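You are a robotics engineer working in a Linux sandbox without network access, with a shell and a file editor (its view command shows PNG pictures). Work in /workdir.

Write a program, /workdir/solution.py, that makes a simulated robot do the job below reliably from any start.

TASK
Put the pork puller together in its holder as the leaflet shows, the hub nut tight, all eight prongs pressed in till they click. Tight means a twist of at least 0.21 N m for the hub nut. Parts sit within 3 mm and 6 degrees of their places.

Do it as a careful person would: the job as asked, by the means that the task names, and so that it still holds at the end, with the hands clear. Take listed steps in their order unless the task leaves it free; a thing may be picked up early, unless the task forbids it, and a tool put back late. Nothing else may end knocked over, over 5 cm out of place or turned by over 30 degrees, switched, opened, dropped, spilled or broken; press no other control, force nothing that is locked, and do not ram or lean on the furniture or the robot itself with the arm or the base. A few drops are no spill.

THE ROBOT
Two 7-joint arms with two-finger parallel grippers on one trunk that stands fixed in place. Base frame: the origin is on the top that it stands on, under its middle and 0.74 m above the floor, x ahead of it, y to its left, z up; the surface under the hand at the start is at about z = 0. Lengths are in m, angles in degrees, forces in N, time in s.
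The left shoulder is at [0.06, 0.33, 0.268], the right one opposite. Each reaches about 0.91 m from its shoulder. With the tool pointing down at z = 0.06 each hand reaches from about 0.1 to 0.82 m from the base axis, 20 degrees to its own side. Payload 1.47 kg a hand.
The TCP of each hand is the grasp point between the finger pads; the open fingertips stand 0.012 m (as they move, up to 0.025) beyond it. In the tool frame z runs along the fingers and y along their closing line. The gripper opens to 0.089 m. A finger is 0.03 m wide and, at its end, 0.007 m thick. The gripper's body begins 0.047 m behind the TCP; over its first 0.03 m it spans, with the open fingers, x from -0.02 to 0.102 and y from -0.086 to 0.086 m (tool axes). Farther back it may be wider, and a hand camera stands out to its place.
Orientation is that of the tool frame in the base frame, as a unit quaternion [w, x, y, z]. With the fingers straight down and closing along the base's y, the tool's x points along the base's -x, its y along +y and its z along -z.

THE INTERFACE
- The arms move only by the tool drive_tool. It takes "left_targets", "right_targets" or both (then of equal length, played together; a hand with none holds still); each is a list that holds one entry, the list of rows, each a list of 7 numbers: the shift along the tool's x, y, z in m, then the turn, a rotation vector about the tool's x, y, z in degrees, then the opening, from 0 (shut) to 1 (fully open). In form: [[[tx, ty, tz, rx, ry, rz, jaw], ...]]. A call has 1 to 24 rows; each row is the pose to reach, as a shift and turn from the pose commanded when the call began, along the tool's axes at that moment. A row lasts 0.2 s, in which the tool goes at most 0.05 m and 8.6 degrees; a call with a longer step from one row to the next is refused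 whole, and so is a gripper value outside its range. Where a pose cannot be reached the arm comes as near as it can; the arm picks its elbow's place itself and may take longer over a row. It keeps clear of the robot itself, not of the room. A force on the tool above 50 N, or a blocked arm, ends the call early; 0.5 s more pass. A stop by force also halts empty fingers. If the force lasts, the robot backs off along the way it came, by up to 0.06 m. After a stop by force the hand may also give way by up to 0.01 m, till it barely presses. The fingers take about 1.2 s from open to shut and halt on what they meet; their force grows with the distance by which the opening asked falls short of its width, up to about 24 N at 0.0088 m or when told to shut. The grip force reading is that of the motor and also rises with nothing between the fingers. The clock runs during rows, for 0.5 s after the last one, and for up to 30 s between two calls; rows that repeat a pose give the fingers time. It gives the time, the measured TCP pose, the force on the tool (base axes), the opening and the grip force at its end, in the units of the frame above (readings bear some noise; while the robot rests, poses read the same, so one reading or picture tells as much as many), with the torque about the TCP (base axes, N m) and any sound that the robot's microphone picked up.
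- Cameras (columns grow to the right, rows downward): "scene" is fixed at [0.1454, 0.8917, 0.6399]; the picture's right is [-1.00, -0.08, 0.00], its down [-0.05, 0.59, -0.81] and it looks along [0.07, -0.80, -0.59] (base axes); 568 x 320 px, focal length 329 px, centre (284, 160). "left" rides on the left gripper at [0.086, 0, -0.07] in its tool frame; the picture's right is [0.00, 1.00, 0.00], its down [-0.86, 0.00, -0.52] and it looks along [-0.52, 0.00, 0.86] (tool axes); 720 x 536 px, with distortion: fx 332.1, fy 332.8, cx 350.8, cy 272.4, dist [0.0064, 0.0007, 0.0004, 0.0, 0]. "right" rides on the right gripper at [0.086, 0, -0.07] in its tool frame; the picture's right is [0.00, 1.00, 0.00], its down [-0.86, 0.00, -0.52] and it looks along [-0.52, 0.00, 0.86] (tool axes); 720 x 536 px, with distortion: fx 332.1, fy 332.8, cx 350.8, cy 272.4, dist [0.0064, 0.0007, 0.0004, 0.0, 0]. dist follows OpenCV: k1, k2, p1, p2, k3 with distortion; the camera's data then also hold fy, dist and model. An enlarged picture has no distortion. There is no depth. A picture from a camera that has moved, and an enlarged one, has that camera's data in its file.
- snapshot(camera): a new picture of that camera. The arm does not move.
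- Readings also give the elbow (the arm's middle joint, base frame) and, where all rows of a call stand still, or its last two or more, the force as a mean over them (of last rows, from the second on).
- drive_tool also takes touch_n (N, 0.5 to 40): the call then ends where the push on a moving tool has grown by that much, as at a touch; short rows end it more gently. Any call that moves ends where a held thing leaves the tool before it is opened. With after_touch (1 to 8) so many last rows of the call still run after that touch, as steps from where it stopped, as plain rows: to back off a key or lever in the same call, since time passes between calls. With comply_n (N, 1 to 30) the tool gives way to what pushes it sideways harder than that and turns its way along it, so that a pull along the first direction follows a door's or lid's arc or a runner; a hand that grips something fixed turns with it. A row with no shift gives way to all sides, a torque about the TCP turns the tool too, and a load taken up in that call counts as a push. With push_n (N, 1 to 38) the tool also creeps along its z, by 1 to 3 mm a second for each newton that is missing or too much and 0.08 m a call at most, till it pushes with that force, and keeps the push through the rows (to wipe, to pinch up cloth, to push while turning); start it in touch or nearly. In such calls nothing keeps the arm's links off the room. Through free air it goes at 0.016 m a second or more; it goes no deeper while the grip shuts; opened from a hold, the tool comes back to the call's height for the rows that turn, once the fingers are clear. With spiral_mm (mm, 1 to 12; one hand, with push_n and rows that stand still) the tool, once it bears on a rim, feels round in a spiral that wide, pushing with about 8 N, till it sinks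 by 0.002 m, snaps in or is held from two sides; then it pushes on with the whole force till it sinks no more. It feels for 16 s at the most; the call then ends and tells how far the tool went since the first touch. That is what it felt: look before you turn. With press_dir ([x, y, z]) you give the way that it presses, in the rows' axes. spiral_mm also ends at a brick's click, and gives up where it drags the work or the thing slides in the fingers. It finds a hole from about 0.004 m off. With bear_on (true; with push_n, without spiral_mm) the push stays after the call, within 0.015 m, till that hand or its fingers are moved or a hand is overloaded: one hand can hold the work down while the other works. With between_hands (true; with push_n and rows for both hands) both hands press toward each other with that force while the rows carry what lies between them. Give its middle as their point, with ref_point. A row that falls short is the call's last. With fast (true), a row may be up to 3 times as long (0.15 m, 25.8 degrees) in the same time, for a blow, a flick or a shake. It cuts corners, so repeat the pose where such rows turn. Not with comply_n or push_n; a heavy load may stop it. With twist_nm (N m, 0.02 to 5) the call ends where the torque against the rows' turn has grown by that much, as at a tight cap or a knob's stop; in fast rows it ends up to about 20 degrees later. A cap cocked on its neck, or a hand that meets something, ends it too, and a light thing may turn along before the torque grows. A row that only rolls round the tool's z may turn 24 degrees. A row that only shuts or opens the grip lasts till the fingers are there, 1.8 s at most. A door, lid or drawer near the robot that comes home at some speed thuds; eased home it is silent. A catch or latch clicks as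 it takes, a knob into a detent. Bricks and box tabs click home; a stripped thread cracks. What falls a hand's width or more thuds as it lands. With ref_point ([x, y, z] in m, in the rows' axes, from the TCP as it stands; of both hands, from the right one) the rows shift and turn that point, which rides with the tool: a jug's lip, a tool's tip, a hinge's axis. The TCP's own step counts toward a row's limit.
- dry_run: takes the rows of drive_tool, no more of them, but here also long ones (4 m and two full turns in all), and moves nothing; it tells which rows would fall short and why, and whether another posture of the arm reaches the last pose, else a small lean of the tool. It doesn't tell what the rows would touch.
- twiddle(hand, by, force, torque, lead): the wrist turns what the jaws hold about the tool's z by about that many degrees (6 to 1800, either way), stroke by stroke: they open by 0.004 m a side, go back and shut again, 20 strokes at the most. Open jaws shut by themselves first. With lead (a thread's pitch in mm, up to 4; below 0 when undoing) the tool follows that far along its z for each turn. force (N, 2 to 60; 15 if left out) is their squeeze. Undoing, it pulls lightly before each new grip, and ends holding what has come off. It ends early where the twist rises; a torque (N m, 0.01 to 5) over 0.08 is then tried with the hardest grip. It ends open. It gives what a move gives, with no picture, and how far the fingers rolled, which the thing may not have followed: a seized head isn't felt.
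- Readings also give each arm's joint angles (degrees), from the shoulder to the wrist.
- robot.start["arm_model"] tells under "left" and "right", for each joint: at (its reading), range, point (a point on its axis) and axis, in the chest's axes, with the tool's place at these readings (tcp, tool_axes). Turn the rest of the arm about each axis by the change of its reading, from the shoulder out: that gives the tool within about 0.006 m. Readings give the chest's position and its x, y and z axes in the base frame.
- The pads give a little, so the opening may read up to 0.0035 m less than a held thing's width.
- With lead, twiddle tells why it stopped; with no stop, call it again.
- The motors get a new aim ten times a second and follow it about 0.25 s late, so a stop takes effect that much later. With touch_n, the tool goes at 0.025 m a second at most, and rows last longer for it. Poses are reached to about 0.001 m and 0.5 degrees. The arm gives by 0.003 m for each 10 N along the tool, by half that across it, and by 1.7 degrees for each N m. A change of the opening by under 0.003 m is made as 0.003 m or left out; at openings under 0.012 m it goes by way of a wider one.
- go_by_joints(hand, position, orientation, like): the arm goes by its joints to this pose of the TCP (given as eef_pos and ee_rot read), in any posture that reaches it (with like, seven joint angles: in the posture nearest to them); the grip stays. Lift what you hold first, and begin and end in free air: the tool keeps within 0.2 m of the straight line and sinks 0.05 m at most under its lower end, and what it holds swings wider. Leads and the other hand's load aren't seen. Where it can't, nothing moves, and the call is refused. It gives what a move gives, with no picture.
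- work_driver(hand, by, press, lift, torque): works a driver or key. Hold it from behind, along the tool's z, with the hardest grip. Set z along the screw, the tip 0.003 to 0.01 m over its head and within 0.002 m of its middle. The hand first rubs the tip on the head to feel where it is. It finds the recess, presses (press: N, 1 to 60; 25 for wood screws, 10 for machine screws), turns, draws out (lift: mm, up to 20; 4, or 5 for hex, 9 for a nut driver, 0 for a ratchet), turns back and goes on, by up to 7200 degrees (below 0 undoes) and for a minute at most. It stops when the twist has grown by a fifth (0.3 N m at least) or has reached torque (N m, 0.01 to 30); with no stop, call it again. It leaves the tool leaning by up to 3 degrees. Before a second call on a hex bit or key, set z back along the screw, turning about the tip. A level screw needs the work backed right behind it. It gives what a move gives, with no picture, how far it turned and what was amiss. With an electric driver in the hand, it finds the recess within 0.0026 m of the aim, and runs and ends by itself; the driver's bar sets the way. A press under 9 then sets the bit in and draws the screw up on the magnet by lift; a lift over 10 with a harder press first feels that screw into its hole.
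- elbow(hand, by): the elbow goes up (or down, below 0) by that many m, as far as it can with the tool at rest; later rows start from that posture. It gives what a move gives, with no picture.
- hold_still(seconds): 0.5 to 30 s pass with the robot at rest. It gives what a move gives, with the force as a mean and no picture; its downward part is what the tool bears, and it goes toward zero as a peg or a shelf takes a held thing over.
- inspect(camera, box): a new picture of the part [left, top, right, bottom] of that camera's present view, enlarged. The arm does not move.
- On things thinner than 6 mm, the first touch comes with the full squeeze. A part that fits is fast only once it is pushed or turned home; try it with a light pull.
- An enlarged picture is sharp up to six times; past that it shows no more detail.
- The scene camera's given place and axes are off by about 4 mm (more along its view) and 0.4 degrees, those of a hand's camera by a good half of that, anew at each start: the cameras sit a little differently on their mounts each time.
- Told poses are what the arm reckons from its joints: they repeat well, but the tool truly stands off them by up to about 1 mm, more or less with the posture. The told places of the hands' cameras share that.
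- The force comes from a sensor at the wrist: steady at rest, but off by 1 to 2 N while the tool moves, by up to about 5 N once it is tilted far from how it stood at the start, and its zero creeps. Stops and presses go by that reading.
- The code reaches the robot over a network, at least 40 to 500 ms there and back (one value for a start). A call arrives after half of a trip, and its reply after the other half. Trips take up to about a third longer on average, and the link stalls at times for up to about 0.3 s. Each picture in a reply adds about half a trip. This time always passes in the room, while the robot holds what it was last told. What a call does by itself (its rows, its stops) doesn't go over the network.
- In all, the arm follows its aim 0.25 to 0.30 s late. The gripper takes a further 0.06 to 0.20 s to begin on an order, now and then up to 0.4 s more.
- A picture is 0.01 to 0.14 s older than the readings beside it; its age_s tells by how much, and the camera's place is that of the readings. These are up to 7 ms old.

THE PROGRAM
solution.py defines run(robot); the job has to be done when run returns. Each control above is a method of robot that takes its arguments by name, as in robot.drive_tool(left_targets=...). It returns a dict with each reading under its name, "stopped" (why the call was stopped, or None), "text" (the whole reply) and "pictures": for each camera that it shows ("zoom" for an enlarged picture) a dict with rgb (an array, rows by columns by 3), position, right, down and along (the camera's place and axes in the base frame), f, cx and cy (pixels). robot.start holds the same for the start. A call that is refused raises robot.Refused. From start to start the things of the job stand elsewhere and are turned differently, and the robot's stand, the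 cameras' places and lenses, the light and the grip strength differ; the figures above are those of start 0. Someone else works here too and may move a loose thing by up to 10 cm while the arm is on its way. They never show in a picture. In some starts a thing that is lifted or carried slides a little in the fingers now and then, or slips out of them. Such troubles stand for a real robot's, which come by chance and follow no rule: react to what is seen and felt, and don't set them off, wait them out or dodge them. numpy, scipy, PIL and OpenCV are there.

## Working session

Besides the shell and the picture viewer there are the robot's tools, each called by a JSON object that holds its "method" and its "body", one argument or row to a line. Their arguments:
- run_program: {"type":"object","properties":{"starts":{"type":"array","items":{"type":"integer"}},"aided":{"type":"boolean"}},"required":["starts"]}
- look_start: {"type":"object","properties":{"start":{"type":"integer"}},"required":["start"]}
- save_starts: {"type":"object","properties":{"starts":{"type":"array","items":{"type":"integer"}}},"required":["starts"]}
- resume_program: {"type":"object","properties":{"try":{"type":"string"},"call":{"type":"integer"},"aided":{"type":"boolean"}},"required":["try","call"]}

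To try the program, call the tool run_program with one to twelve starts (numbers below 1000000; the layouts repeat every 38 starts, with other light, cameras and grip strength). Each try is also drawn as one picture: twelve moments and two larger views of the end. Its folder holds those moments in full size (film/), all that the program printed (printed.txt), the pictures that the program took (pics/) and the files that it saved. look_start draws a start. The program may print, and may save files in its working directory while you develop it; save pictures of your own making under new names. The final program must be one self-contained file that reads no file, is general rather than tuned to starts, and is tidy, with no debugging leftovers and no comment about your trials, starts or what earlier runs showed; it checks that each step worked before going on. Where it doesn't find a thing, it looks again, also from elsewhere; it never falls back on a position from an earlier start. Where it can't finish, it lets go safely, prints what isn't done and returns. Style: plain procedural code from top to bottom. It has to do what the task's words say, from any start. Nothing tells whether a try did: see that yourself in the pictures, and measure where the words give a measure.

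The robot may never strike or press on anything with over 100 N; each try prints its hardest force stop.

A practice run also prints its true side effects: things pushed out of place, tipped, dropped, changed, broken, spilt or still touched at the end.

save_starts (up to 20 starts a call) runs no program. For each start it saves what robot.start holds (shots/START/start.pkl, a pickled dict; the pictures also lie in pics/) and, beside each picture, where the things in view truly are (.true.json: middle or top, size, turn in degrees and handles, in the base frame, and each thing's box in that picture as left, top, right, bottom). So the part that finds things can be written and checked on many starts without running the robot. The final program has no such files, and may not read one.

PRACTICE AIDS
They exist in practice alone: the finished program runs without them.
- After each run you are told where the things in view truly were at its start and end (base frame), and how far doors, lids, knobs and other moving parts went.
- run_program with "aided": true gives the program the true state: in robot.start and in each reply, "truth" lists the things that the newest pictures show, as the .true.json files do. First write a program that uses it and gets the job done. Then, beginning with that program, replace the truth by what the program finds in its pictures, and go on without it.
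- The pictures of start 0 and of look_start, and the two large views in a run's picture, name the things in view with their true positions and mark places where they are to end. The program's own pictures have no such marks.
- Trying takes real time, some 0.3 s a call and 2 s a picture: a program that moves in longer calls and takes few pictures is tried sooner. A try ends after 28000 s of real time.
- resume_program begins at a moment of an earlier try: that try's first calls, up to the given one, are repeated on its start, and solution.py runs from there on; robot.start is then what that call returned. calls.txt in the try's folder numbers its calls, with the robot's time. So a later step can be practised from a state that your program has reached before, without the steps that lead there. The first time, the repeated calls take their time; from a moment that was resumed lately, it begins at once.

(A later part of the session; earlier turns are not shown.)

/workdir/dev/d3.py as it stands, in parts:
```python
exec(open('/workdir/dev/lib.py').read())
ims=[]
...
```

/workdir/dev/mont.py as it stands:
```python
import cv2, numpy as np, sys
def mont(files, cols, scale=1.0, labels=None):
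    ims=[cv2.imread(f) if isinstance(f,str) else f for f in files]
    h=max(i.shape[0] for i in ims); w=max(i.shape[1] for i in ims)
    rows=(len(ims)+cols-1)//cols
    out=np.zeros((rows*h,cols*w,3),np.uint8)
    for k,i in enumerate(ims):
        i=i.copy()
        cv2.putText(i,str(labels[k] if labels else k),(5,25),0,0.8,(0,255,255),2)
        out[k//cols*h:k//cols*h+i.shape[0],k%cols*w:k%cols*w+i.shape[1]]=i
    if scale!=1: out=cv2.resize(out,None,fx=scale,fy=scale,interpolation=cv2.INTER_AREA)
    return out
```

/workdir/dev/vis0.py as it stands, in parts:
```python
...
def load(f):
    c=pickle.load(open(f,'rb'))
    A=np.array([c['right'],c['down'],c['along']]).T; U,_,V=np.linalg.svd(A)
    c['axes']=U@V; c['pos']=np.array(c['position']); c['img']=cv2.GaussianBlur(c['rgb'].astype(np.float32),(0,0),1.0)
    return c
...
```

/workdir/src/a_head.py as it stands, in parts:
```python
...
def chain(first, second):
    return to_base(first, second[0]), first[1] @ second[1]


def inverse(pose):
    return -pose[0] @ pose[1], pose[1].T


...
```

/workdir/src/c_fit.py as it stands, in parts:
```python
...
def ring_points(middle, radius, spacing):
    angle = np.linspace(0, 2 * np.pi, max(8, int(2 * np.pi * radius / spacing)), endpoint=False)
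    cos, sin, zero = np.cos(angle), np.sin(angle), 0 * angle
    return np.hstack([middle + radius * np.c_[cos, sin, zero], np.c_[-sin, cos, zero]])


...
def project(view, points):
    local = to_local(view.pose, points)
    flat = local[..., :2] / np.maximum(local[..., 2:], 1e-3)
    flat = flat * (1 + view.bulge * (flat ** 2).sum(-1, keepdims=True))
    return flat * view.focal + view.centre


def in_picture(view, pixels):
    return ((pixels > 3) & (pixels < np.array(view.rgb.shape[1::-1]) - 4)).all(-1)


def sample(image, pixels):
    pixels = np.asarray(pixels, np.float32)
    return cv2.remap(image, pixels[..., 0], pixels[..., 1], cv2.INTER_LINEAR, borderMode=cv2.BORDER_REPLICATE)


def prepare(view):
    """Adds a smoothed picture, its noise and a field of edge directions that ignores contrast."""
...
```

View /workdir/dev/m0.png

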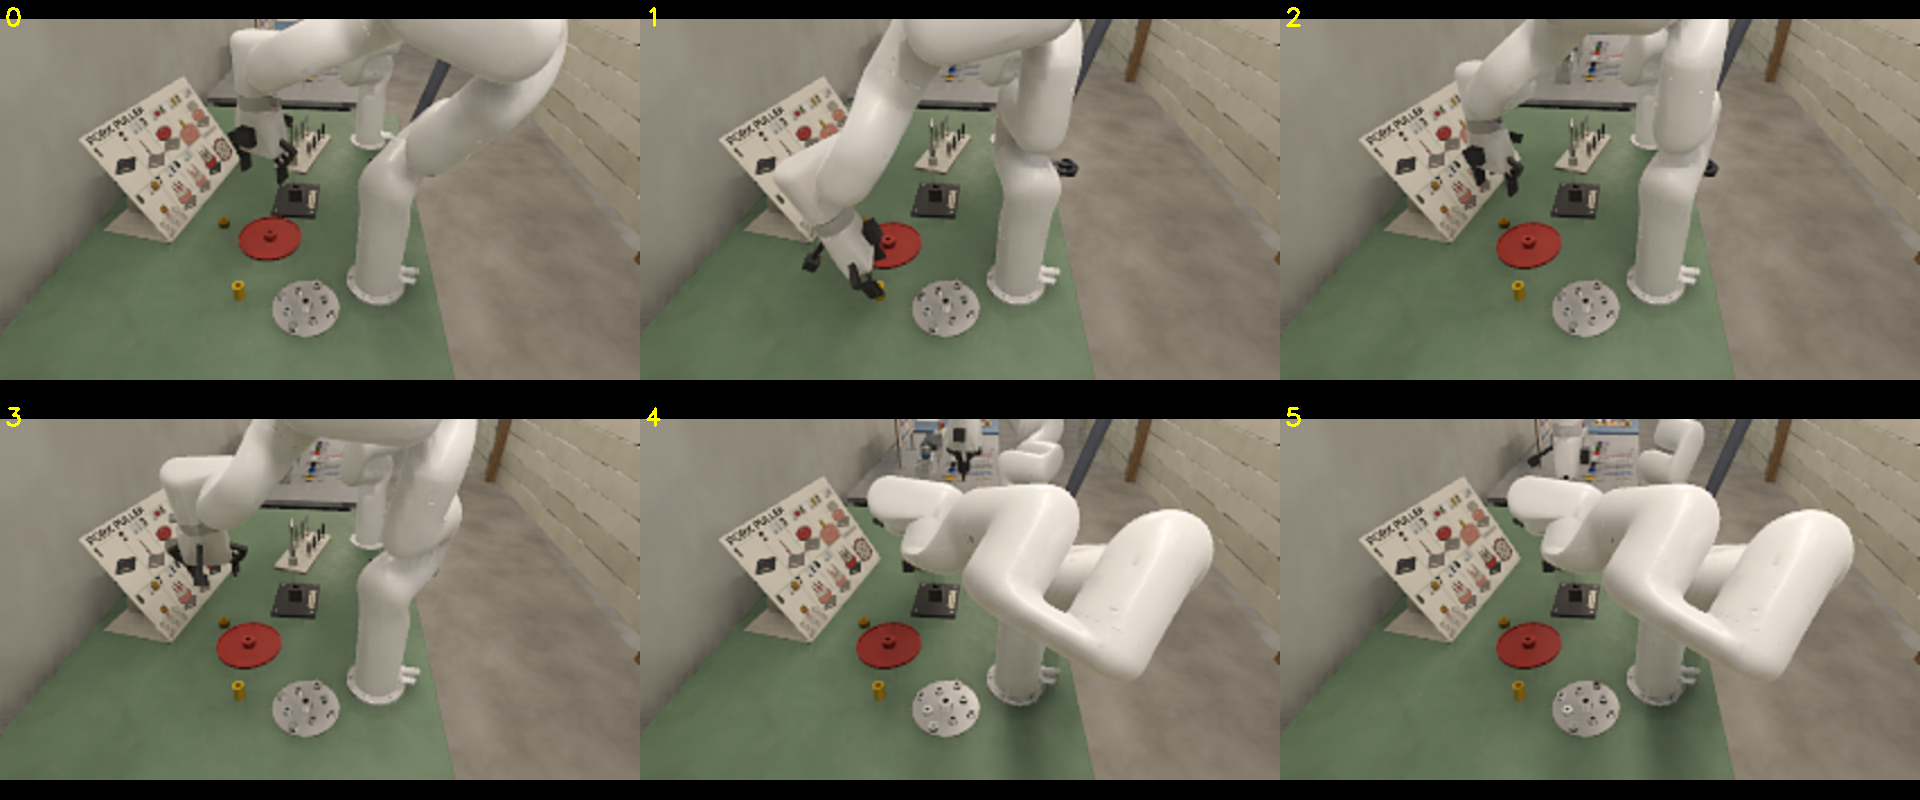

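View /workdir/dev/m1.png

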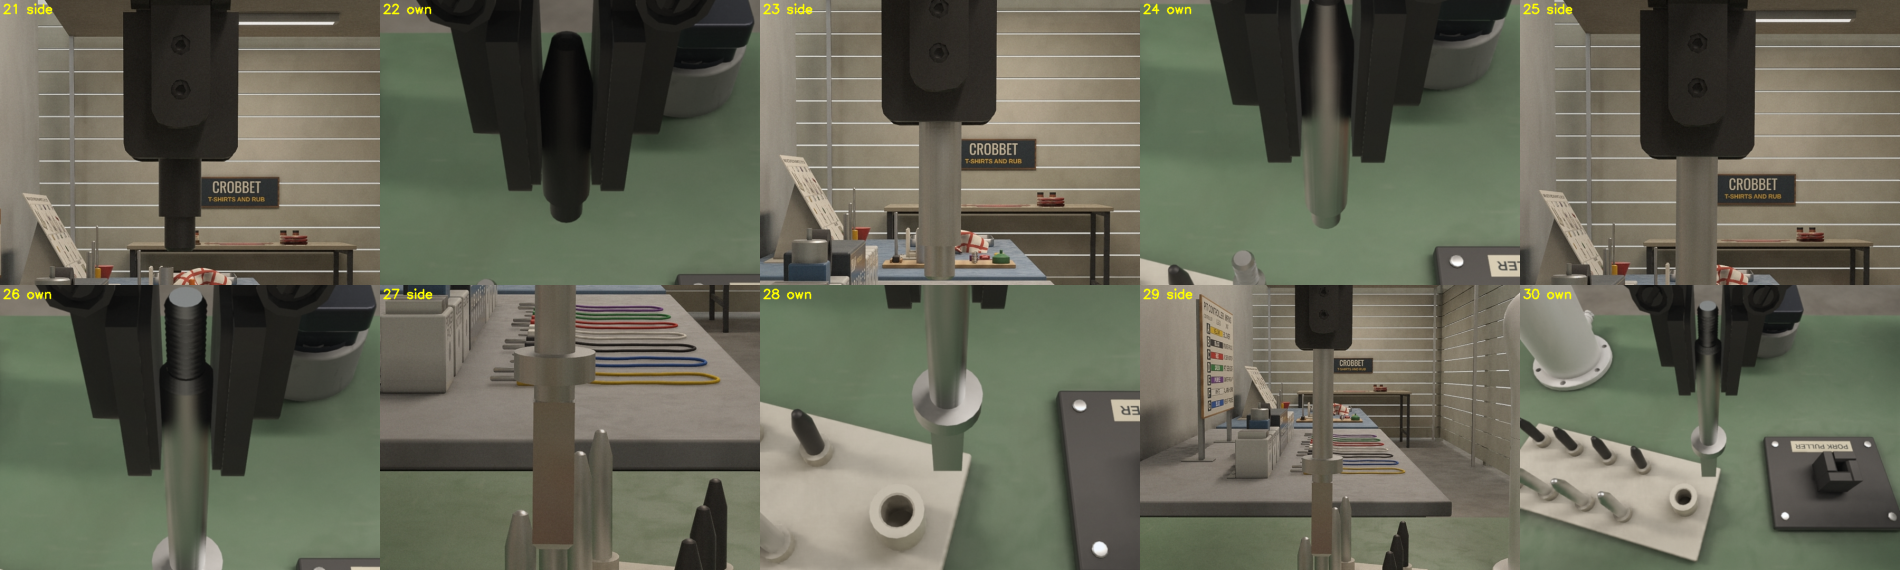

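{"method": "run_program", "body": {
  "starts": [38,59,67,55,45,48,50,74,42,66]
}}

```text
start 38: the program ran to its end; ended at 18 s after 11 calls; force stops 0; side effects: none; picture: runs/012_start38/film.png
truly, at the start (base frame, m): drive shaft middle [0.304, -0.128, 0.092], turned -105.0 degrees; splash guard middle [0.316, 0.209, 0.011], turned 164.0 degrees; spacer sleeve middle [0.346, 0.391, 0.018], turned 82.0 degrees; prong disc middle [0.205, 0.409, 0.012], turned -109.0 degrees; hub nut middle [0.444, 0.169, 0.009], turned -92.0 degrees; long prong middle [0.304, -0.245, 0.054], turned -105.0 degrees; long prong middle [0.292, -0.291, 0.054], turned -105.0 degrees; long prong middle [0.28, -0.338, 0.054], turned -105.0 degrees; short prong middle [0.258, -0.183, 0.043], turned -105.0 degrees; short prong middle [0.246, -0.23, 0.043], turned -105.0 degrees; short prong middle [0.234, -0.276, 0.043], turned -105.0 degrees; short prong middle [0.222, -0.323, 0.043], turned -105.0 degrees; leaflet middle [0.614, 0.026, 0.133], turned -99.0 degrees; drying rack middle [0.278, -0.227, 0.022], turned -105.0 degrees
truly, at the end (base frame, m): drive shaft middle [0.304, -0.128, 0.092], turned -105.0 degrees; splash guard middle [0.316, 0.209, 0.011], turned 164.0 degrees; spacer sleeve middle [0.346, 0.391, 0.018], turned 82.0 degrees; prong disc middle [0.205, 0.409, 0.012], turned -109.0 degrees; hub nut middle [0.444, 0.169, 0.009], turned -92.0 degrees; long prong middle [0.316, -0.199, 0.054], turned -105.0 degrees; long prong middle [0.304, -0.245, 0.054], turned -105.0 degrees; long prong middle [0.292, -0.291, 0.054], turned -105.0 degrees; long prong middle [0.28, -0.338, 0.054], turned -105.0 degrees; short prong middle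 [0.258, -0.183, 0.043], turned -105.0 degrees; short prong middle [0.246, -0.23, 0.043], turned -105.0 degrees; short prong middle [0.234, -0.276, 0.043], turned -105.0 degrees; short prong middle [0.222, -0.323, 0.043], turned -105.0 degrees; drying rack middle [0.278, -0.227, 0.022], turned -105.0 degrees
left to [0.4526 0.0949 0.38  ] at [0.452  0.0953 0.3796] stop None t 1.2 [-0.1, 0.1, -0.3] 0.0887
right to [ 0.4565 -0.3074  0.38  ] at [ 0.4564 -0.3071  0.3796] stop None t 2.5 [0.0, 0.0, -0.1] 0.0887
go left [0.2464 0.5522 0.37  ] [0.2462 0.5521 0.3699] [-50. -64.   0. 150.   0.  62.   0.] [-50.0, -63.7, 0.0, 150.3, 0.0, 62.6, 0.0] None 6.2
go right [ 0.2464 -0.5522  0.37  ] [ 0.246  -0.5524  0.3696] [-50. -64.   0. 150.   0.  62.   0.] [-50.0, -63.9, -0.1, 150.5, -0.1, 62.2, 0.1] None 10.3
go left [0.2976 0.1637 0.37  ] [0.2972 0.1635 0.3698] [ 35. -64.   0. 150.   0.  62.  -0.] [35.3, -64.0, -0.1, 150.5, -0.3, 62.3, 0.4] None 13.0
go left [0.2464 0.5522 0.37  ] [0.2458 0.5527 0.3696] [-50. -64.   0. 150.   0.  62.   0.] [-50.0, -63.7, -0.2, 150.4, 0.0, 62.3, 0.1] None 15.7
go right [ 0.2976 -0.1637  0.37  ] [ 0.2971 -0.1638  0.3697] [ 35. -64.   0. 150.   0.  62.  -0.] [35.5, -63.7, -0.2, 150.3, -0.5, 62.6, 0.3] None 18.2

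start 59: the program ran to its end; ended at 20 s after 11 calls; force stops 0; side effects: none; picture: runs/012_start59/film.png
truly, at the start (base frame, m): splash guard middle [0.305, 0.453, 0.011], turned 7.0 degrees; spacer sleeve middle [0.099, 0.427, 0.018], turned -145.0 degrees; prong disc middle [0.291, 0.684, 0.012], turned -93.0 degrees; hub nut middle [0.432, 0.615, 0.009], turned 82.0 degrees; long prong middle [0.201, -0.027, 0.054], turned -109.0 degrees; long prong middle [0.185, -0.072, 0.054], turned -109.0 degrees; long prong middle [0.17, -0.118, 0.054], turned -109.0 degrees; leaflet middle [0.597, 0.227, 0.133], turned -80.0 degrees; drying rack middle [0.175, -0.007, 0.022], turned -109.0 degrees
truly, at the end (base frame, m): drive shaft middle [0.208, 0.09, 0.092], turned -109.0 degrees; splash guard middle [0.305, 0.453, 0.011], turned 7.0 degrees; spacer sleeve middle [0.099, 0.427, 0.018], turned -145.0 degrees; prong disc middle [0.291, 0.684, 0.012], turned -93.0 degrees; hub nut middle [0.432, 0.615, 0.009], turned 82.0 degrees; long prong middle [0.216, 0.019, 0.054], turned -109.0 degrees; long prong middle [0.201, -0.027, 0.054], turned -109.0 degrees; long prong middle [0.185, -0.072, 0.054], turned -109.0 degrees; long prong middle [0.17, -0.118, 0.054], turned -109.0 degrees; short prong middle [0.159, 0.038, 0.043], turned -109.0 degrees; short prong middle [0.144, -0.008, 0.043], turned -109.0 degrees; short prong middle [0.128, -0.053, 0.043], turned -109.0 degrees; short prong middle [0.113, -0.099, 0.043], turned -109.0 degrees; drying rack middle [0.175, -0.007, 0.022], turned -109.0 degrees
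left to [0.1863 0.7101 0.38  ] at [0.186  0.7099 0.3797] stop None t 1.4 [0.2, -0.1, -0.1] 0.0888
right to [0.4622 0.0228 0.38  ] at [0.4621 0.0224 0.3791] stop None t 2.5 [0.1, -0.1, 0.2] 0.0888
go left [0.2464 0.5522 0.37  ] [0.2464 0.552  0.3697] [-50. -64.   0. 150.   0.  62.   0.] [-50.0, -63.6, 0.0, 150.3, -0.1, 62.5, 0.1] None 5.6
go right [ 0.2464 -0.5522  0.37  ] [ 0.2463 -0.5521  0.37  ] [-50. -64.   0. 150.   0.  62.   0.] [-50.4, -63.8, 0.3, 150.4, 0.4, 62.4, -0.3] None 9.9
go left [0.2976 0.1637 0.37  ] [0.2973 0.1637 0.3699] [ 35. -64.   0. 150.   0.  62.  -0.] [35.4, -63.6, -0.1, 150.2, -0.4, 62.6, 0.2] None 13.1
go left [0.2464 0.5522 0.37  ] [0.2466 0.552  0.3703] [-50. -64.   0. 150.   0.  62.   0.] [-50.0, -63.7, 0.0, 150.3, 0.1, 62.5, 0.0] None 16.4
go right [ 0.2976 -0.1637  0.37  ] [ 0.2972 -0.164   0.3696] [ 35. -64.   0. 150.   0.  62.  -0.] [35.2, -64.0, -0.1, 150.6, -0.2, 62.3, 0.4] None 19.1

start 67: the program ran to its end; ended at 20 s after 11 calls; force stops 0; side effects: none; picture: runs/012_start67/film.png
truly, at the start (base frame, m): drive shaft middle [0.405, -0.044, 0.092], turned -103.0 degrees; splash guard middle [0.465, 0.459, 0.011], turned 18.0 degrees; hub nut middle [0.438, 0.249, 0.009], turned -86.0 degrees; long prong middle [0.42, -0.114, 0.054], turned -103.0 degrees; long prong middle [0.409, -0.16, 0.054], turned -103.0 degrees; long prong middle [0.398, -0.207, 0.054], turned -103.0 degrees; long prong middle [0.388, -0.254, 0.054], turned -103.0 degrees; short prong middle [0.361, -0.1, 0.043], turned -103.0 degrees; short prong middle [0.351, -0.147, 0.043], turned -103.0 degrees; short prong middle [0.34, -0.194, 0.043], turned -103.0 degrees; short prong middle [0.329, -0.241, 0.043], turned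 -103.0 degrees; drying rack middle [0.382, -0.144, 0.022], turned -103.0 degrees; leaflet middle [0.616, 0.086, 0.133], turned -95.0 degrees
truly, at the end (base frame, m): drive shaft middle [0.405, -0.044, 0.092], turned -103.0 degrees; splash guard middle [0.465, 0.459, 0.011], turned 18.0 degrees; spacer sleeve middle [0.155, 0.271, 0.018], turned 90.0 degrees; prong disc middle [0.148, 0.575, 0.012], turned 165.0 degrees; hub nut middle [0.438, 0.249, 0.009], turned -86.0 degrees; long prong middle [0.42, -0.114, 0.054], turned -103.0 degrees; long prong middle [0.409, -0.16, 0.054], turned -103.0 degrees; long prong middle [0.398, -0.207, 0.054], turned -103.0 degrees; long prong middle [0.388, -0.254, 0.054], turned -103.0 degrees; short prong middle [0.361, -0.1, 0.043], turned -103.0 degrees; short prong middle [0.351, -0.147, 0.043], turned -103.0 degrees; short prong middle [0.34, -0.194, 0.043], turned -103.0 degrees; short prong middle [0.329, -0.241, 0.043], turned -103.0 degrees; drying rack middle [0.382, -0.144, 0.022], turned -103.0 degrees
left to [0.3597 0.1552 0.38  ] at [0.36   0.1557 0.3808] stop None t 0.9 [-0.2, -0.1, 0.2] 0.0887
right to [ 0.4449 -0.1265  0.38  ] at [ 0.4445 -0.1269  0.3796] stop None t 2.3 [-0.1, 0.2, -0.1] 0.0887
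go left [0.2464 0.5522 0.37  ] [0.2465 0.5518 0.3697] [-50. -64.   0. 150.   0.  62.   0.] [-49.8, -63.8, 0.0, 150.4, -0.2, 62.5, 0.1] None 6.0
go right [ 0.2464 -0.5522  0.37  ] [ 0.2461 -0.552   0.3702] [-50. -64.   0. 150.   0.  62.   0.] [-49.8, -63.7, -0.2, 150.2, -0.1, 62.6, 0.2] None 10.3
go left [0.2976 0.1637 0.37  ] [0.2977 0.1638 0.37  ] [ 35. -64.   0. 150.   0.  62.  -0.] [35.4, -63.7, -0.2, 150.3, -0.4, 62.5, 0.4] None 13.4
go left [0.2464 0.5522 0.37  ] [0.2463 0.5522 0.3702] [-50. -64.   0. 150.   0.  62.   0.] [-50.0, -63.5, -0.2, 150.1, 0.1, 62.6, -0.1] None 16.5
go right [ 0.2976 -0.1637  0.37  ] [ 0.2979 -0.1634  0.3694] [ 35. -64.   0. 150.   0.  62.  -0.] [35.5, -63.5, -0.2, 150.2, -0.5, 62.5, 0.5] None 19.2

start 55: the program ran to its end; ended at 20 s after 11 calls; force stops 0; side effects: none; picture: runs/012_start55/film.png
truly, at the start (base frame, m): drive shaft middle [0.153, 0.012, 0.092], turned -68.0 degrees; splash guard middle [0.223, 0.304, 0.011], turned -72.0 degrees; spacer sleeve middle [0.324, 0.028, 0.018], turned -45.0 degrees; prong disc middle [0.237, 0.514, 0.012], turned 142.0 degrees; hub nut middle [0.452, 0.325, 0.009], turned -8.0 degrees; long prong middle [0.205, -0.037, 0.054], turned -68.0 degrees; long prong middle [0.223, -0.081, 0.054], turned -68.0 degrees; long prong middle [0.241, -0.126, 0.054], turned -68.0 degrees; long prong middle [0.259, -0.17, 0.054], turned -68.0 degrees; short prong middle [0.149, -0.059, 0.043], turned -68.0 degrees; short prong middle [0.167, -0.104, 0.043], turned -68.0 degrees; short prong middle [0.185, -0.148, 0.043], turned -68.0 degrees; short prong middle [0.203, -0.193, 0.043], turned -68.0 degrees; leaflet middle [0.565, 0.044, 0.133], turned -71.0 degrees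; drying rack middle [0.191, -0.083, 0.022], turned -68.0 degrees
truly, at the end (base frame, m): drive shaft middle [0.153, 0.012, 0.092], turned -68.0 degrees; splash guard middle [0.223, 0.304, 0.011], turned -72.0 degrees; spacer sleeve middle [0.324, 0.028, 0.018], turned -45.0 degrees; prong disc middle [0.237, 0.514, 0.012], turned 142.0 degrees; hub nut middle [0.452, 0.325, 0.009], turned -8.0 degrees; long prong middle [0.205, -0.037, 0.054], turned -68.0 degrees; long prong middle [0.223, -0.081, 0.054], turned -68.0 degrees; long prong middle [0.241, -0.126, 0.054], turned -68.0 degrees; long prong middle [0.259, -0.17, 0.054], turned -68.0 degrees; short prong middle [0.149, -0.059, 0.043], turned -68.0 degrees; short prong middle [0.167, -0.104, 0.043], turned -68.0 degrees; short prong middle [0.185, -0.148, 0.043], turned -68.0 degrees; short prong middle [0.203, -0.193, 0.043], turned -68.0 degrees; drying rack middle [0.191, -0.083, 0.022], turned -68.0 degrees; leaflet middle [0.565, 0.044, 0.133], turned -71.0 degrees
left to [0.3822 0.2605 0.38  ] at [0.382  0.2608 0.3805] stop None t 0.9 [0.0, 0.2, 0.1] 0.0887
right to [ 0.4623 -0.0186  0.38  ] at [ 0.4626 -0.0191  0.3811] stop None t 2.3 [0.1, 0.0, -0.1] 0.0887
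go left [0.2464 0.5522 0.37  ] [0.2462 0.5521 0.3703] [-50. -64.   0. 150.   0.  62.   0.] [-49.8, -63.8, -0.1, 150.3, -0.3, 62.5, 0.3] None 6.1
go right [ 0.2464 -0.5522  0.37  ] [ 0.2457 -0.5525  0.3704] [-50. -64.   0. 150.   0.  62.   0.] [-50.0, -63.9, -0.2, 150.5, 0.0, 62.3, -0.2] None 10.2
go left [0.2976 0.1637 0.37  ] [0.2975 0.1629 0.3695] [ 35. -64.   0. 150.   0.  62.  -0.] [35.4, -63.6, -0.2, 150.3, -0.3, 62.5, 0.5] None 13.2
go left [0.2464 0.5522 0.37  ] [0.2462 0.5525 0.3698] [-50. -64.   0. 150.   0.  62.   0.] [-49.8, -63.8, -0.4, 150.5, 0.0, 62.2, -0.2] None 16.3
go right [ 0.2976 -0.1637  0.37  ] [ 0.297  -0.1631  0.3701] [ 35. -64.   0. 150.   0.  62.  -0.] [35.5, -63.9, -0.1, 150.4, -0.5, 62.4, 0.6] None 19.0

start 45: the program ran to its end; ended at 18 s after 11 calls; force stops 0; side effects: none; picture: runs/012_start45/film.png
truly, at the start (base frame, m): drive shaft middle [0.296, -0.12, 0.092], turned -80.0 degrees; splash guard middle [0.058, 0.163, 0.011], turned -25.0 degrees; spacer sleeve middle [0.318, 0.263, 0.018], turned -55.0 degrees; prong disc middle [0.28, 0.432, 0.012], turned 13.0 degrees; hub nut middle [0.343, 0.142, 0.009], turned 80.0 degrees; long prong middle [0.337, -0.178, 0.054], turned -80.0 degrees; long prong middle [0.345, -0.225, 0.054], turned -80.0 degrees; long prong middle [0.354, -0.273, 0.054], turned -80.0 degrees; long prong middle [0.363, -0.32, 0.054], turned -80.0 degrees; short prong middle [0.278, -0.189, 0.043], turned -80.0 degrees; short prong middle [0.286, -0.236, 0.043], turned -80.0 degrees; short prong middle [0.295, -0.283, 0.043], turned -80.0 degrees; short prong middle [0.304, -0.331, 0.043], turned -80.0 degrees; leaflet middle [0.575, 0.04, 0.133], turned -91.0 degrees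; drying rack middle [0.314, -0.22, 0.022], turned -80.0 degrees
truly, at the end (base frame, m): drive shaft middle [0.296, -0.12, 0.092], turned -80.0 degrees; splash guard middle [0.058, 0.163, 0.011], turned -25.0 degrees; spacer sleeve middle [0.318, 0.263, 0.018], turned -55.0 degrees; prong disc middle [0.28, 0.432, 0.012], turned 13.0 degrees; hub nut middle [0.343, 0.142, 0.009], turned 80.0 degrees; long prong middle [0.337, -0.178, 0.054], turned -80.0 degrees; long prong middle [0.345, -0.225, 0.054], turned -80.0 degrees; long prong middle [0.354, -0.273, 0.054], turned -80.0 degrees; long prong middle [0.363, -0.32, 0.054], turned -80.0 degrees; short prong middle [0.278, -0.189, 0.043], turned -80.0 degrees; short prong middle [0.286, -0.236, 0.043], turned -80.0 degrees; short prong middle [0.295, -0.283, 0.043], turned -80.0 degrees; short prong middle [0.304, -0.331, 0.043], turned -80.0 degrees; drying rack middle [0.314, -0.22, 0.022], turned -80.0 degrees; leaflet middle [0.575, 0.04, 0.133], turned -91.0 degrees
left to [0.3893 0.0419 0.38  ] at [0.3888 0.0417 0.38  ] stop None t 1.2 [0.0, 0.1, 0.1] 0.0888
right to [ 0.3917 -0.2466  0.38  ] at [ 0.3915 -0.2465  0.3801] stop None t 2.3 [0.5, -0.3, -0.4] 0.0888
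go left [0.2464 0.5522 0.37  ] [0.2459 0.5523 0.3698] [-50. -64.   0. 150.   0.  62.   0.] [-50.9, -63.7, 0.4, 150.3, 0.8, 62.5, -0.7] None 5.9
go right [ 0.2464 -0.5522  0.37  ] [ 0.2465 -0.5521  0.3698] [-50. -64.   0. 150.   0.  62.   0.] [-50.1, -63.8, 0.1, 150.4, 0.1, 62.4, 0.0] None 9.7
go left [0.2976 0.1637 0.37  ] [0.2975 0.1636 0.3698] [ 35. -64.   0. 150.   0.  62.  -0.] [35.4, -63.6, -0.1, 150.2, -0.4, 62.6, 0.5] None 12.4
go left [0.2464 0.5522 0.37  ] [0.2461 0.5522 0.3695] [-50. -64.   0. 150.   0.  62.   0.] [-50.0, -63.6, -0.1, 150.2, 0.0, 62.6, -0.1] None 15.1
go right [ 0.2976 -0.1637  0.37  ] [ 0.2974 -0.1638  0.3698] [ 35. -64.   0. 150.   0.  62.  -0.] [35.3, -63.6, -0.1, 150.2, -0.4, 62.6, 0.4] None 17.6

start 48: the program ran to its end; ended at 17 s after 11 calls; force stops 0; side effects: none; picture: runs/012_start48/film.png
truly, at the start (base frame, m): drive shaft middle [0.242, -0.203, 0.092], turned -94.0 degrees; splash guard middle [0.214, 0.153, 0.011], turned -94.0 degrees; spacer sleeve middle [0.345, 0.165, 0.018], turned -41.0 degrees; prong disc middle [0.221, 0.373, 0.012], turned -110.0 degrees; hub nut middle [0.543, 0.35, 0.009], turned 146.0 degrees; long prong middle [0.267, -0.27, 0.054], turned -94.0 degrees; long prong middle [0.264, -0.318, 0.054], turned -94.0 degrees; long prong middle [0.26, -0.366, 0.054], turned -94.0 degrees; long prong middle [0.256, -0.414, 0.054], turned -94.0 degrees; short prong middle [0.207, -0.265, 0.043], turned -94.0 degrees; short prong middle [0.204, -0.313, 0.043], turned -94.0 degrees; short prong middle [0.2, -0.361, 0.043], turned -94.0 degrees; short prong middle [0.196, -0.409, 0.043], turned -94.0 degrees; leaflet middle [0.537, -0.174, 0.133], turned -105.0 degrees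; drying rack middle [0.234, -0.305, 0.022], turned -94.0 degrees
truly, at the end (base frame, m): drive shaft middle [0.242, -0.203, 0.092], turned -94.0 degrees; splash guard middle [0.214, 0.153, 0.011], turned -94.0 degrees; spacer sleeve middle [0.345, 0.165, 0.018], turned -41.0 degrees; prong disc middle [0.221, 0.373, 0.012], turned -110.0 degrees; hub nut middle [0.543, 0.35, 0.009], turned 146.0 degrees; long prong middle [0.267, -0.27, 0.054], turned -94.0 degrees; long prong middle [0.264, -0.318, 0.054], turned -94.0 degrees; long prong middle [0.26, -0.366, 0.054], turned -94.0 degrees; long prong middle [0.256, -0.414, 0.054], turned -94.0 degrees; short prong middle [0.207, -0.265, 0.043], turned -94.0 degrees; short prong middle [0.204, -0.313, 0.043], turned -94.0 degrees; short prong middle [0.2, -0.361, 0.043], turned -94.0 degrees; short prong middle [0.196, -0.409, 0.043], turned -94.0 degrees; leaflet middle [0.537, -0.174, 0.133], turned -105.0 degrees; drying rack middle [0.234, -0.305, 0.022], turned -94.0 degrees
left to [ 0.4564 -0.0759  0.38  ] at [ 0.4561 -0.0763  0.3804] stop None t 1.4 [-0.1, 0.0, 0.0] 0.0887
right to [ 0.3188 -0.4521  0.38  ] at [ 0.3185 -0.4521  0.3803] stop None t 2.1 [0.0, -0.1, 0.1] 0.0887
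go left [0.2464 0.5522 0.37  ] [0.2464 0.5523 0.3699] [-50. -64.   0. 150.   0.  62.   0.] [-49.9, -63.8, 0.0, 150.4, -0.1, 62.3, 0.0] None 5.5
go right [ 0.2464 -0.5522  0.37  ] [ 0.2466 -0.5523  0.3698] [-50. -64.   0. 150.   0.  62.   0.] [-50.2, -63.7, 0.0, 150.3, 0.2, 62.4, -0.2] None 9.2
go left [0.2976 0.1637 0.37  ] [0.297  0.1635 0.3703] [ 35. -64.   0. 150.   0.  62.  -0.] [35.4, -63.7, 0.0, 150.3, -0.5, 62.5, 0.8] None 11.7
go left [0.2464 0.5522 0.37  ] [0.2465 0.5519 0.3693] [-50. -64.   0. 150.   0.  62.   0.] [-49.7, -63.7, -0.1, 150.3, -0.3, 62.5, 0.1] None 14.2
go right [ 0.2976 -0.1637  0.37  ] [ 0.2972 -0.1635  0.3705] [ 35. -64.   0. 150.   0.  62.  -0.] [35.4, -63.7, -0.1, 150.2, -0.4, 62.6, 0.7] None 16.7

start 50: the program ran to its end; ended at 18 s after 11 calls; force stops 0; side effects: none; picture: runs/012_start50/film.png
truly, at the start (base frame, m): drive shaft middle [0.287, -0.329, 0.092], turned -115.0 degrees; splash guard middle [0.258, 0.039, 0.011], turned -102.0 degrees; prong disc middle [0.227, 0.271, 0.012], turned -87.0 degrees; hub nut middle [0.387, 0.109, 0.009], turned -52.0 degrees; long prong middle [0.286, -0.4, 0.054], turned -115.0 degrees; long prong middle [0.265, -0.443, 0.054], turned -115.0 degrees; long prong middle [0.245, -0.487, 0.054], turned -115.0 degrees; long prong middle [0.224, -0.53, 0.054], turned -115.0 degrees; short prong middle [0.232, -0.374, 0.043], turned -115.0 degrees; short prong middle [0.211, -0.418, 0.043], turned -115.0 degrees; short prong middle [0.191, -0.461, 0.043], turned -115.0 degrees; short prong middle [0.17, -0.504, 0.043], turned -115.0 degrees; leaflet middle [0.57, -0.032, 0.133], turned -105.0 degrees
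truly, at the end (base frame, m): drive shaft middle [0.287, -0.329, 0.092], turned -115.0 degrees; splash guard middle [0.258, 0.039, 0.011], turned -102.0 degrees; spacer sleeve middle [0.074, 0.07, 0.018], turned 177.0 degrees; prong disc middle [0.227, 0.271, 0.012], turned -87.0 degrees; hub nut middle [0.387, 0.109, 0.009], turned -52.0 degrees; long prong middle [0.286, -0.4, 0.054], turned -115.0 degrees; long prong middle [0.265, -0.443, 0.054], turned -115.0 degrees; long prong middle [0.245, -0.487, 0.054], turned -115.0 degrees; long prong middle [0.224, -0.53, 0.054], turned -115.0 degrees; short prong middle [0.232, -0.374, 0.043], turned -115.0 degrees; short prong middle [0.211, -0.418, 0.043], turned -115.0 degrees; short prong middle [0.191, -0.461, 0.043], turned -115.0 degrees; short prong middle [0.17, -0.504, 0.043], turned -115.0 degrees; leaflet middle [0.57, -0.032, 0.133], turned -105.0 degrees; drying rack middle [0.243, -0.421, 0.022], turned -115.0 degrees
left to [ 0.3898 -0.0362  0.38  ] at [ 0.3895 -0.0364  0.3803] stop None t 1.3 [0.1, 0.3, 0.2] 0.0889
right to [ 0.0684 -0.7302  0.38  ] at [ 0.0685 -0.7303  0.3798] stop None t 2.5 [-0.1, 0.1, 0.2] 0.0889
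go left [0.2464 0.5522 0.37  ] [0.2461 0.552  0.37  ] [-50. -64.   0. 150.   0.  62.   0.] [-49.6, -63.9, -0.3, 150.4, -0.4, 62.4, 0.4] None 6.2
go right [ 0.2464 -0.5522  0.37  ] [ 0.2467 -0.5518  0.3697] [-50. -64.   0. 150.   0.  62.   0.] [-50.0, -63.7, 0.1, 150.3, 0.0, 62.5, -0.1] None 9.3
go left [0.2976 0.1637 0.37  ] [0.2975 0.1634 0.3696] [ 35. -64.   0. 150.   0.  62.  -0.] [35.3, -63.7, 0.0, 150.3, -0.4, 62.4, 0.3] None 12.3
go left [0.2464 0.5522 0.37  ] [0.2459 0.5519 0.3693] [-50. -64.   0. 150.   0.  62.   0.] [-49.8, -64.0, -0.3, 150.6, -0.1, 62.3, 0.0] None 15.3
go right [ 0.2976 -0.1637  0.37  ] [ 0.2972 -0.1639  0.3695] [ 35. -64.   0. 150.   0.  62.  -0.] [35.4, -63.8, -0.2, 150.4, -0.4, 62.4, 0.5] None 18.0

start 74: the program ran to its end; ended at 20 s after 11 calls; force stops 0; side effects: none; picture: runs/012_start74/film.png
truly, at the start (base frame, m): drive shaft middle [0.171, -0.427, 0.092], turned -78.0 degrees; splash guard middle [0.16, -0.065, 0.011], turned 174.0 degrees; spacer sleeve middle [0.354, -0.063, 0.018], turned 138.0 degrees; prong disc middle [0.357, 0.177, 0.012], turned -118.0 degrees; hub nut middle [0.442, -0.044, 0.009], turned 96.0 degrees; long prong middle [0.214, -0.484, 0.054], turned -78.0 degrees; long prong middle [0.224, -0.531, 0.054], turned -78.0 degrees; long prong middle [0.234, -0.578, 0.054], turned -78.0 degrees; long prong middle [0.245, -0.625, 0.054], turned -78.0 degrees; short prong middle [0.155, -0.497, 0.043], turned -78.0 degrees; short prong middle [0.166, -0.544, 0.043], turned -78.0 degrees; short prong middle [0.176, -0.591, 0.043], turned -78.0 degrees; short prong middle [0.186, -0.638, 0.043], turned -78.0 degrees; leaflet middle [0.585, -0.254, 0.133], turned -89.0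 degrees; drying rack middle [0.193, -0.527, 0.022], turned -78.0 degrees
truly, at the end (base frame, m): drive shaft middle [0.171, -0.427, 0.092], turned -78.0 degrees; splash guard middle [0.16, -0.065, 0.011], turned 174.0 degrees; spacer sleeve middle [0.354, -0.063, 0.018], turned 138.0 degrees; prong disc middle [0.357, 0.177, 0.012], turned -118.0 degrees; hub nut middle [0.442, -0.044, 0.009], turned 96.0 degrees; long prong middle [0.214, -0.484, 0.054], turned -78.0 degrees; long prong middle [0.224, -0.531, 0.054], turned -78.0 degrees; long prong middle [0.234, -0.578, 0.054], turned -78.0 degrees; long prong middle [0.245, -0.625, 0.054], turned -78.0 degrees; short prong middle [0.155, -0.497, 0.043], turned -78.0 degrees; short prong middle [0.166, -0.544, 0.043], turned -78.0 degrees; short prong middle [0.176, -0.591, 0.043], turned -78.0 degrees; short prong middle [0.186, -0.638, 0.043], turned -78.0 degrees; leaflet middle [0.585, -0.254, 0.133], turned -89.0 degrees; peg board middle [0.325, 0.775, 0.015], turned -90.0 degrees
left to [ 0.4981 -0.0093  0.38  ] at [ 0.4978 -0.0093  0.38  ] stop None t 1.1 [0.3, 0.0, -0.7] 0.0887
right to [ 0.068  -0.7305  0.38  ] at [ 0.0675 -0.7304  0.3797] stop None t 2.5 [0.0, 0.0, -0.6] 0.0887
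go left [0.2464 0.5522 0.37  ] [0.2466 0.5525 0.37  ] [-50. -64.   0. 150.   0.  62.   0.] [-50.3, -63.6, 0.2, 150.3, 0.3, 62.4, -0.1] None 6.4
go right [ 0.2464 -0.5522  0.37  ] [ 0.2464 -0.5523  0.37  ] [-50. -64.   0. 150.   0.  62.   0.] [-49.8, -63.9, -0.1, 150.4, -0.2, 62.3, 0.1] None 10.0
go left [0.2976 0.1637 0.37  ] [0.2975 0.1637 0.3693] [ 35. -64.   0. 150.   0.  62.  -0.] [35.5, -63.9, -0.3, 150.5, -0.5, 62.3, 0.5] None 13.4
go left [0.2464 0.5522 0.37  ] [0.2465 0.5523 0.3695] [-50. -64.   0. 150.   0.  62.   0.] [-50.1, -63.7, 0.1, 150.4, 0.1, 62.4, -0.1] None 16.8
go right [ 0.2976 -0.1637  0.37  ] [ 0.297  -0.1638  0.37  ] [ 35. -64.   0. 150.   0.  62.  -0.] [35.6, -63.7, -0.3, 150.2, -0.5, 62.7, 0.4] None 19.6

start 42: the program ran to its end; ended at 19 s after 11 calls; force stops 0; side effects: none; picture: runs/012_start42/film.png
truly, at the start (base frame, m): drive shaft middle [0.2, -0.414, 0.092], turned -100.0 degrees; splash guard middle [0.181, -0.07, 0.011], turned 22.0 degrees; spacer sleeve middle [0.252, 0.149, 0.018], turned -76.0 degrees; prong disc middle [0.393, 0.156, 0.012], turned -33.0 degrees; hub nut middle [0.426, -0.162, 0.009], turned -122.0 degrees; long prong middle [0.219, -0.483, 0.054], turned -100.0 degrees; long prong middle [0.21, -0.53, 0.054], turned -100.0 degrees; long prong middle [0.202, -0.577, 0.054], turned -100.0 degrees; long prong middle [0.194, -0.625, 0.054], turned -100.0 degrees; short prong middle [0.159, -0.473, 0.043], turned -100.0 degrees; short prong middle [0.151, -0.52, 0.043], turned -100.0 degrees; short prong middle [0.143, -0.567, 0.043], turned -100.0 degrees; short prong middle [0.135, -0.614, 0.043], turned -100.0 degrees; leaflet middle [0.606, -0.236, 0.133], turned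 -97.0 degrees; drying rack middle [0.183, -0.515, 0.022], turned -100.0 degrees
truly, at the end (base frame, m): drive shaft middle [0.2, -0.414, 0.092], turned -100.0 degrees; splash guard middle [0.181, -0.07, 0.011], turned 22.0 degrees; spacer sleeve middle [0.252, 0.149, 0.018], turned -76.0 degrees; prong disc middle [0.393, 0.156, 0.012], turned -33.0 degrees; hub nut middle [0.426, -0.162, 0.009], turned -122.0 degrees; long prong middle [0.219, -0.483, 0.054], turned -100.0 degrees; long prong middle [0.21, -0.53, 0.054], turned -100.0 degrees; short prong middle [0.159, -0.473, 0.043], turned -100.0 degrees; leaflet middle [0.606, -0.236, 0.133], turned -97.0 degrees; peg board middle [0.325, 0.775, 0.015], turned -90.0 degrees
left to [ 0.4625 -0.0165  0.38  ] at [ 0.4625 -0.0161  0.3798] stop None t 1.3 [0.0, 0.2, 0.3] 0.0888
right to [ 0.0685 -0.7305  0.38  ] at [ 0.0687 -0.7306  0.38  ] stop None t 2.3 [0.1, 0.0, 0.1] 0.0888
go left [0.2464 0.5522 0.37  ] [0.2458 0.552  0.3695] [-50. -64.   0. 150.   0.  62.   0.] [-50.8, -63.8, 0.3, 150.4, 0.8, 62.5, -0.9] None 6.0
go right [ 0.2464 -0.5522  0.37  ] [ 0.2465 -0.5518  0.3701] [-50. -64.   0. 150.   0.  62.   0.] [-49.7, -63.8, 0.0, 150.4, -0.4, 62.4, 0.4] None 9.4
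go left [0.2976 0.1637 0.37  ] [0.2978 0.1636 0.3703] [ 35. -64.   0. 150.   0.  62.  -0.] [35.6, -63.5, -0.1, 150.1, -0.7, 62.7, 0.9] None 12.6
go left [0.2464 0.5522 0.37  ] [0.246  0.5527 0.3702] [-50. -64.   0. 150.   0.  62.   0.] [-50.0, -63.9, 0.0, 150.4, -0.1, 62.3, 0.1] None 15.8
go right [ 0.2976 -0.1637  0.37  ] [ 0.2978 -0.1633  0.3696] [ 35. -64.   0. 150.   0.  62.  -0.] [35.3, -63.9, 0.0, 150.5, -0.3, 62.2, 0.3] None 18.5

start 66: the program ran to its end; ended at 18 s after 11 calls; force stops 0; side effects: none; picture: runs/012_start66/film.png
truly, at the start (base frame, m): drive shaft middle [0.353, -0.35, 0.092], turned -92.0 degrees; spacer sleeve middle [0.411, 0.068, 0.018], turned 130.0 degrees; prong disc middle [0.265, 0.228, 0.012], turned 109.0 degrees; hub nut middle [0.333, -0.266, 0.009], turned 177.0 degrees; long prong middle [0.38, -0.416, 0.054], turned -92.0 degrees; long prong middle [0.378, -0.464, 0.054], turned -92.0 degrees; long prong middle [0.376, -0.512, 0.054], turned -92.0 degrees; long prong middle [0.374, -0.56, 0.054], turned -92.0 degrees; short prong middle [0.32, -0.413, 0.043], turned -92.0 degrees; short prong middle [0.318, -0.461, 0.043], turned -92.0 degrees; short prong middle [0.316, -0.509, 0.043], turned -92.0 degrees; short prong middle [0.314, -0.557, 0.043], turned -92.0 degrees; leaflet middle [0.535, -0.205, 0.133], turned -86.0 degrees; drying rack middle [0.349, -0.452, 0.022], turned -92.0 degrees
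truly, at the end (base frame, m): drive shaft middle [0.353, -0.35, 0.092], turned -92.0 degrees; splash guard middle [0.226, -0.005, 0.011], turned 119.0 degrees; spacer sleeve middle [0.411, 0.068, 0.018], turned 130.0 degrees; prong disc middle [0.265, 0.228, 0.012], turned 109.0 degrees; hub nut middle [0.333, -0.266, 0.009], turned 177.0 degrees; long prong middle [0.38, -0.416, 0.054], turned -92.0 degrees; long prong middle [0.378, -0.464, 0.054], turned -92.0 degrees; long prong middle [0.376, -0.512, 0.054], turned -92.0 degrees; long prong middle [0.374, -0.56, 0.054], turned -92.0 degrees; short prong middle [0.32, -0.413, 0.043], turned -92.0 degrees; short prong middle [0.318, -0.461, 0.043], turned -92.0 degrees; short prong middle [0.316, -0.509, 0.043], turned -92.0 degrees; short prong middle [0.314, -0.557, 0.043], turned -92.0 degrees; leaflet middle [0.535, -0.205, 0.133], turned -86.0 degrees
left to [ 0.4624 -0.0227  0.38  ] at [ 0.4627 -0.0227  0.3804] stop None t 1.2 [0.3, -0.1, 0.2] 0.0887
right to [ 0.3823 -0.5176  0.38  ] at [ 0.3822 -0.5172  0.3801] stop None t 2.4 [-0.1, 0.4, 0.0] 0.0887
go left [0.2464 0.5522 0.37  ] [0.2463 0.5521 0.3699] [-50. -64.   0. 150.   0.  62.   0.] [-51.0, -63.8, 0.6, 150.4, 0.8, 62.4, -0.7] None 5.9
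go right [ 0.2464 -0.5522  0.37  ] [ 0.2462 -0.552   0.3698] [-50. -64.   0. 150.   0.  62.   0.] [-50.1, -63.8, 0.0, 150.4, 0.1, 62.4, -0.1] None 9.6
go left [0.2976 0.1637 0.37  ] [0.2976 0.1635 0.3698] [ 35. -64.   0. 150.   0.  62.  -0.] [35.4, -63.6, -0.2, 150.2, -0.3, 62.5, 0.4] None 12.2
go left [0.2464 0.5522 0.37  ] [0.2465 0.552  0.3701] [-50. -64.   0. 150.   0.  62.   0.] [-50.0, -63.6, 0.0, 150.2, 0.0, 62.6, 0.0] None 14.9
go right [ 0.2976 -0.1637  0.37  ] [ 0.2978 -0.1635  0.37  ] [ 35. -64.   0. 150.   0.  62.  -0.] [35.4, -63.7, -0.2, 150.4, -0.3, 62.3, 0.3] None 17.3
```

```bash
cd /workdir; cat >> dev/lib.py <<'EOF'
def snap(png):
    c=json.load(open(png[:-4]+'.json')); rgb=cv2.imread(png)[...,::-1].copy()
    A=np.array([c['right'],c['down'],c['along']]).T; U,_,V=np.linalg.svd(A)
    pose=(np.array(c['position']),U@V)
    v=SimpleNamespace(rgb=rgb,pose=pose,focal=np.array([c['f'],c.get('fy',c['f'])]),centre=np.array([c['cx'],c['cy']])-0.5,bulge=c.get('dist',[0])[0],screens=[],name=png)
    v.hand='left' if 'left' in png else 'right'
    v.tcp=chain(pose,inverse((np.array([0.0853,0,-0.0699]),np.array([[0,1,0],[-0.856,0,-0.517],[-0.517,0,0.856]]).T)))
    return prepare(v)
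def truth(start):
    T={}
    for cam in ('scene','left','right'):
        for t in json.load(open(f'/workdir/shots/{start%38}/pics/000_{cam}.true.json'))['things']: T.setdefault(t['name'],t)
    return T
EOF
cat > dev/d4.py <<'EOF'
exec(open('/workdir/dev/lib.py').read())
import matplotlib; matplotlib.use('Agg'); import matplotlib.pyplot as plt
fig,ax=plt.subplots(1,3,figsize=(19,7))
items=[(s,f) for s in range(38) for f in (f'shots/{s}/pics/000_left.png',f'shots/{s}/pics/000_right.png')]
for d in glob.glob('runs/01[12]_start*'): items+=[(int(d.split('start')[1]),f) for f in glob.glob(d+'/pics/0*.png') if '000_' not in f]
for s,f in items:
    v=snap(f); T=truth(s)
    l=np.log(cv2.blur(v.rgb.astype(np.float32),(3,3))+4); ab=np.dstack([l[...,0]-l[...,1],l[...,2]-l[...,1],l[...,1]])
    g=(ab[...,0]+ab[...,1]<-0.25)&(ab[...,0]<-0.05)
    if g.mean()<0.15: continue
    m=np.median(ab[g],0); ax[0].plot(*m[:2],'g.')
    x=ab[g][::5000]-m; ax[1].plot(x[:,0],x[:,1],'g,')
    for n,col,r,z in (('splash guard','r',.045,.003),('spacer sleeve','y',.0095,.036),('hub nut','orange',.009,.018),('prong disc','gray',.024,.004),('drying rack','b',.012,.013)):
        if n in T:
            P=ring_points(np.r_[T[n]['centre'][:2],z],r,1)[:,:3]; px=project(v,P)
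            if in_picture(v,px).all():
                x=np.median(sample(ab,px[None])[0],0)-m; ax[1].plot(*x[:2],'.',color=col); ax[2].plot(x[0],x[2],'.',color=col)
for a in ax: a.grid()
plt.tight_layout(); plt.savefig('dev/m0.png',dpi=90)
EOF
python3 dev/d4.py
```

```text
Traceback (most recent call last):
  File "/workdir/dev/d4.py", line 2, in <module>
    import matplotlib; matplotlib.use('Agg'); import matplotlib.pyplot as plt
    ^^^^^^^^^^^^^^^^^
ModuleNotFoundError: No module named 'matplotlib'
```

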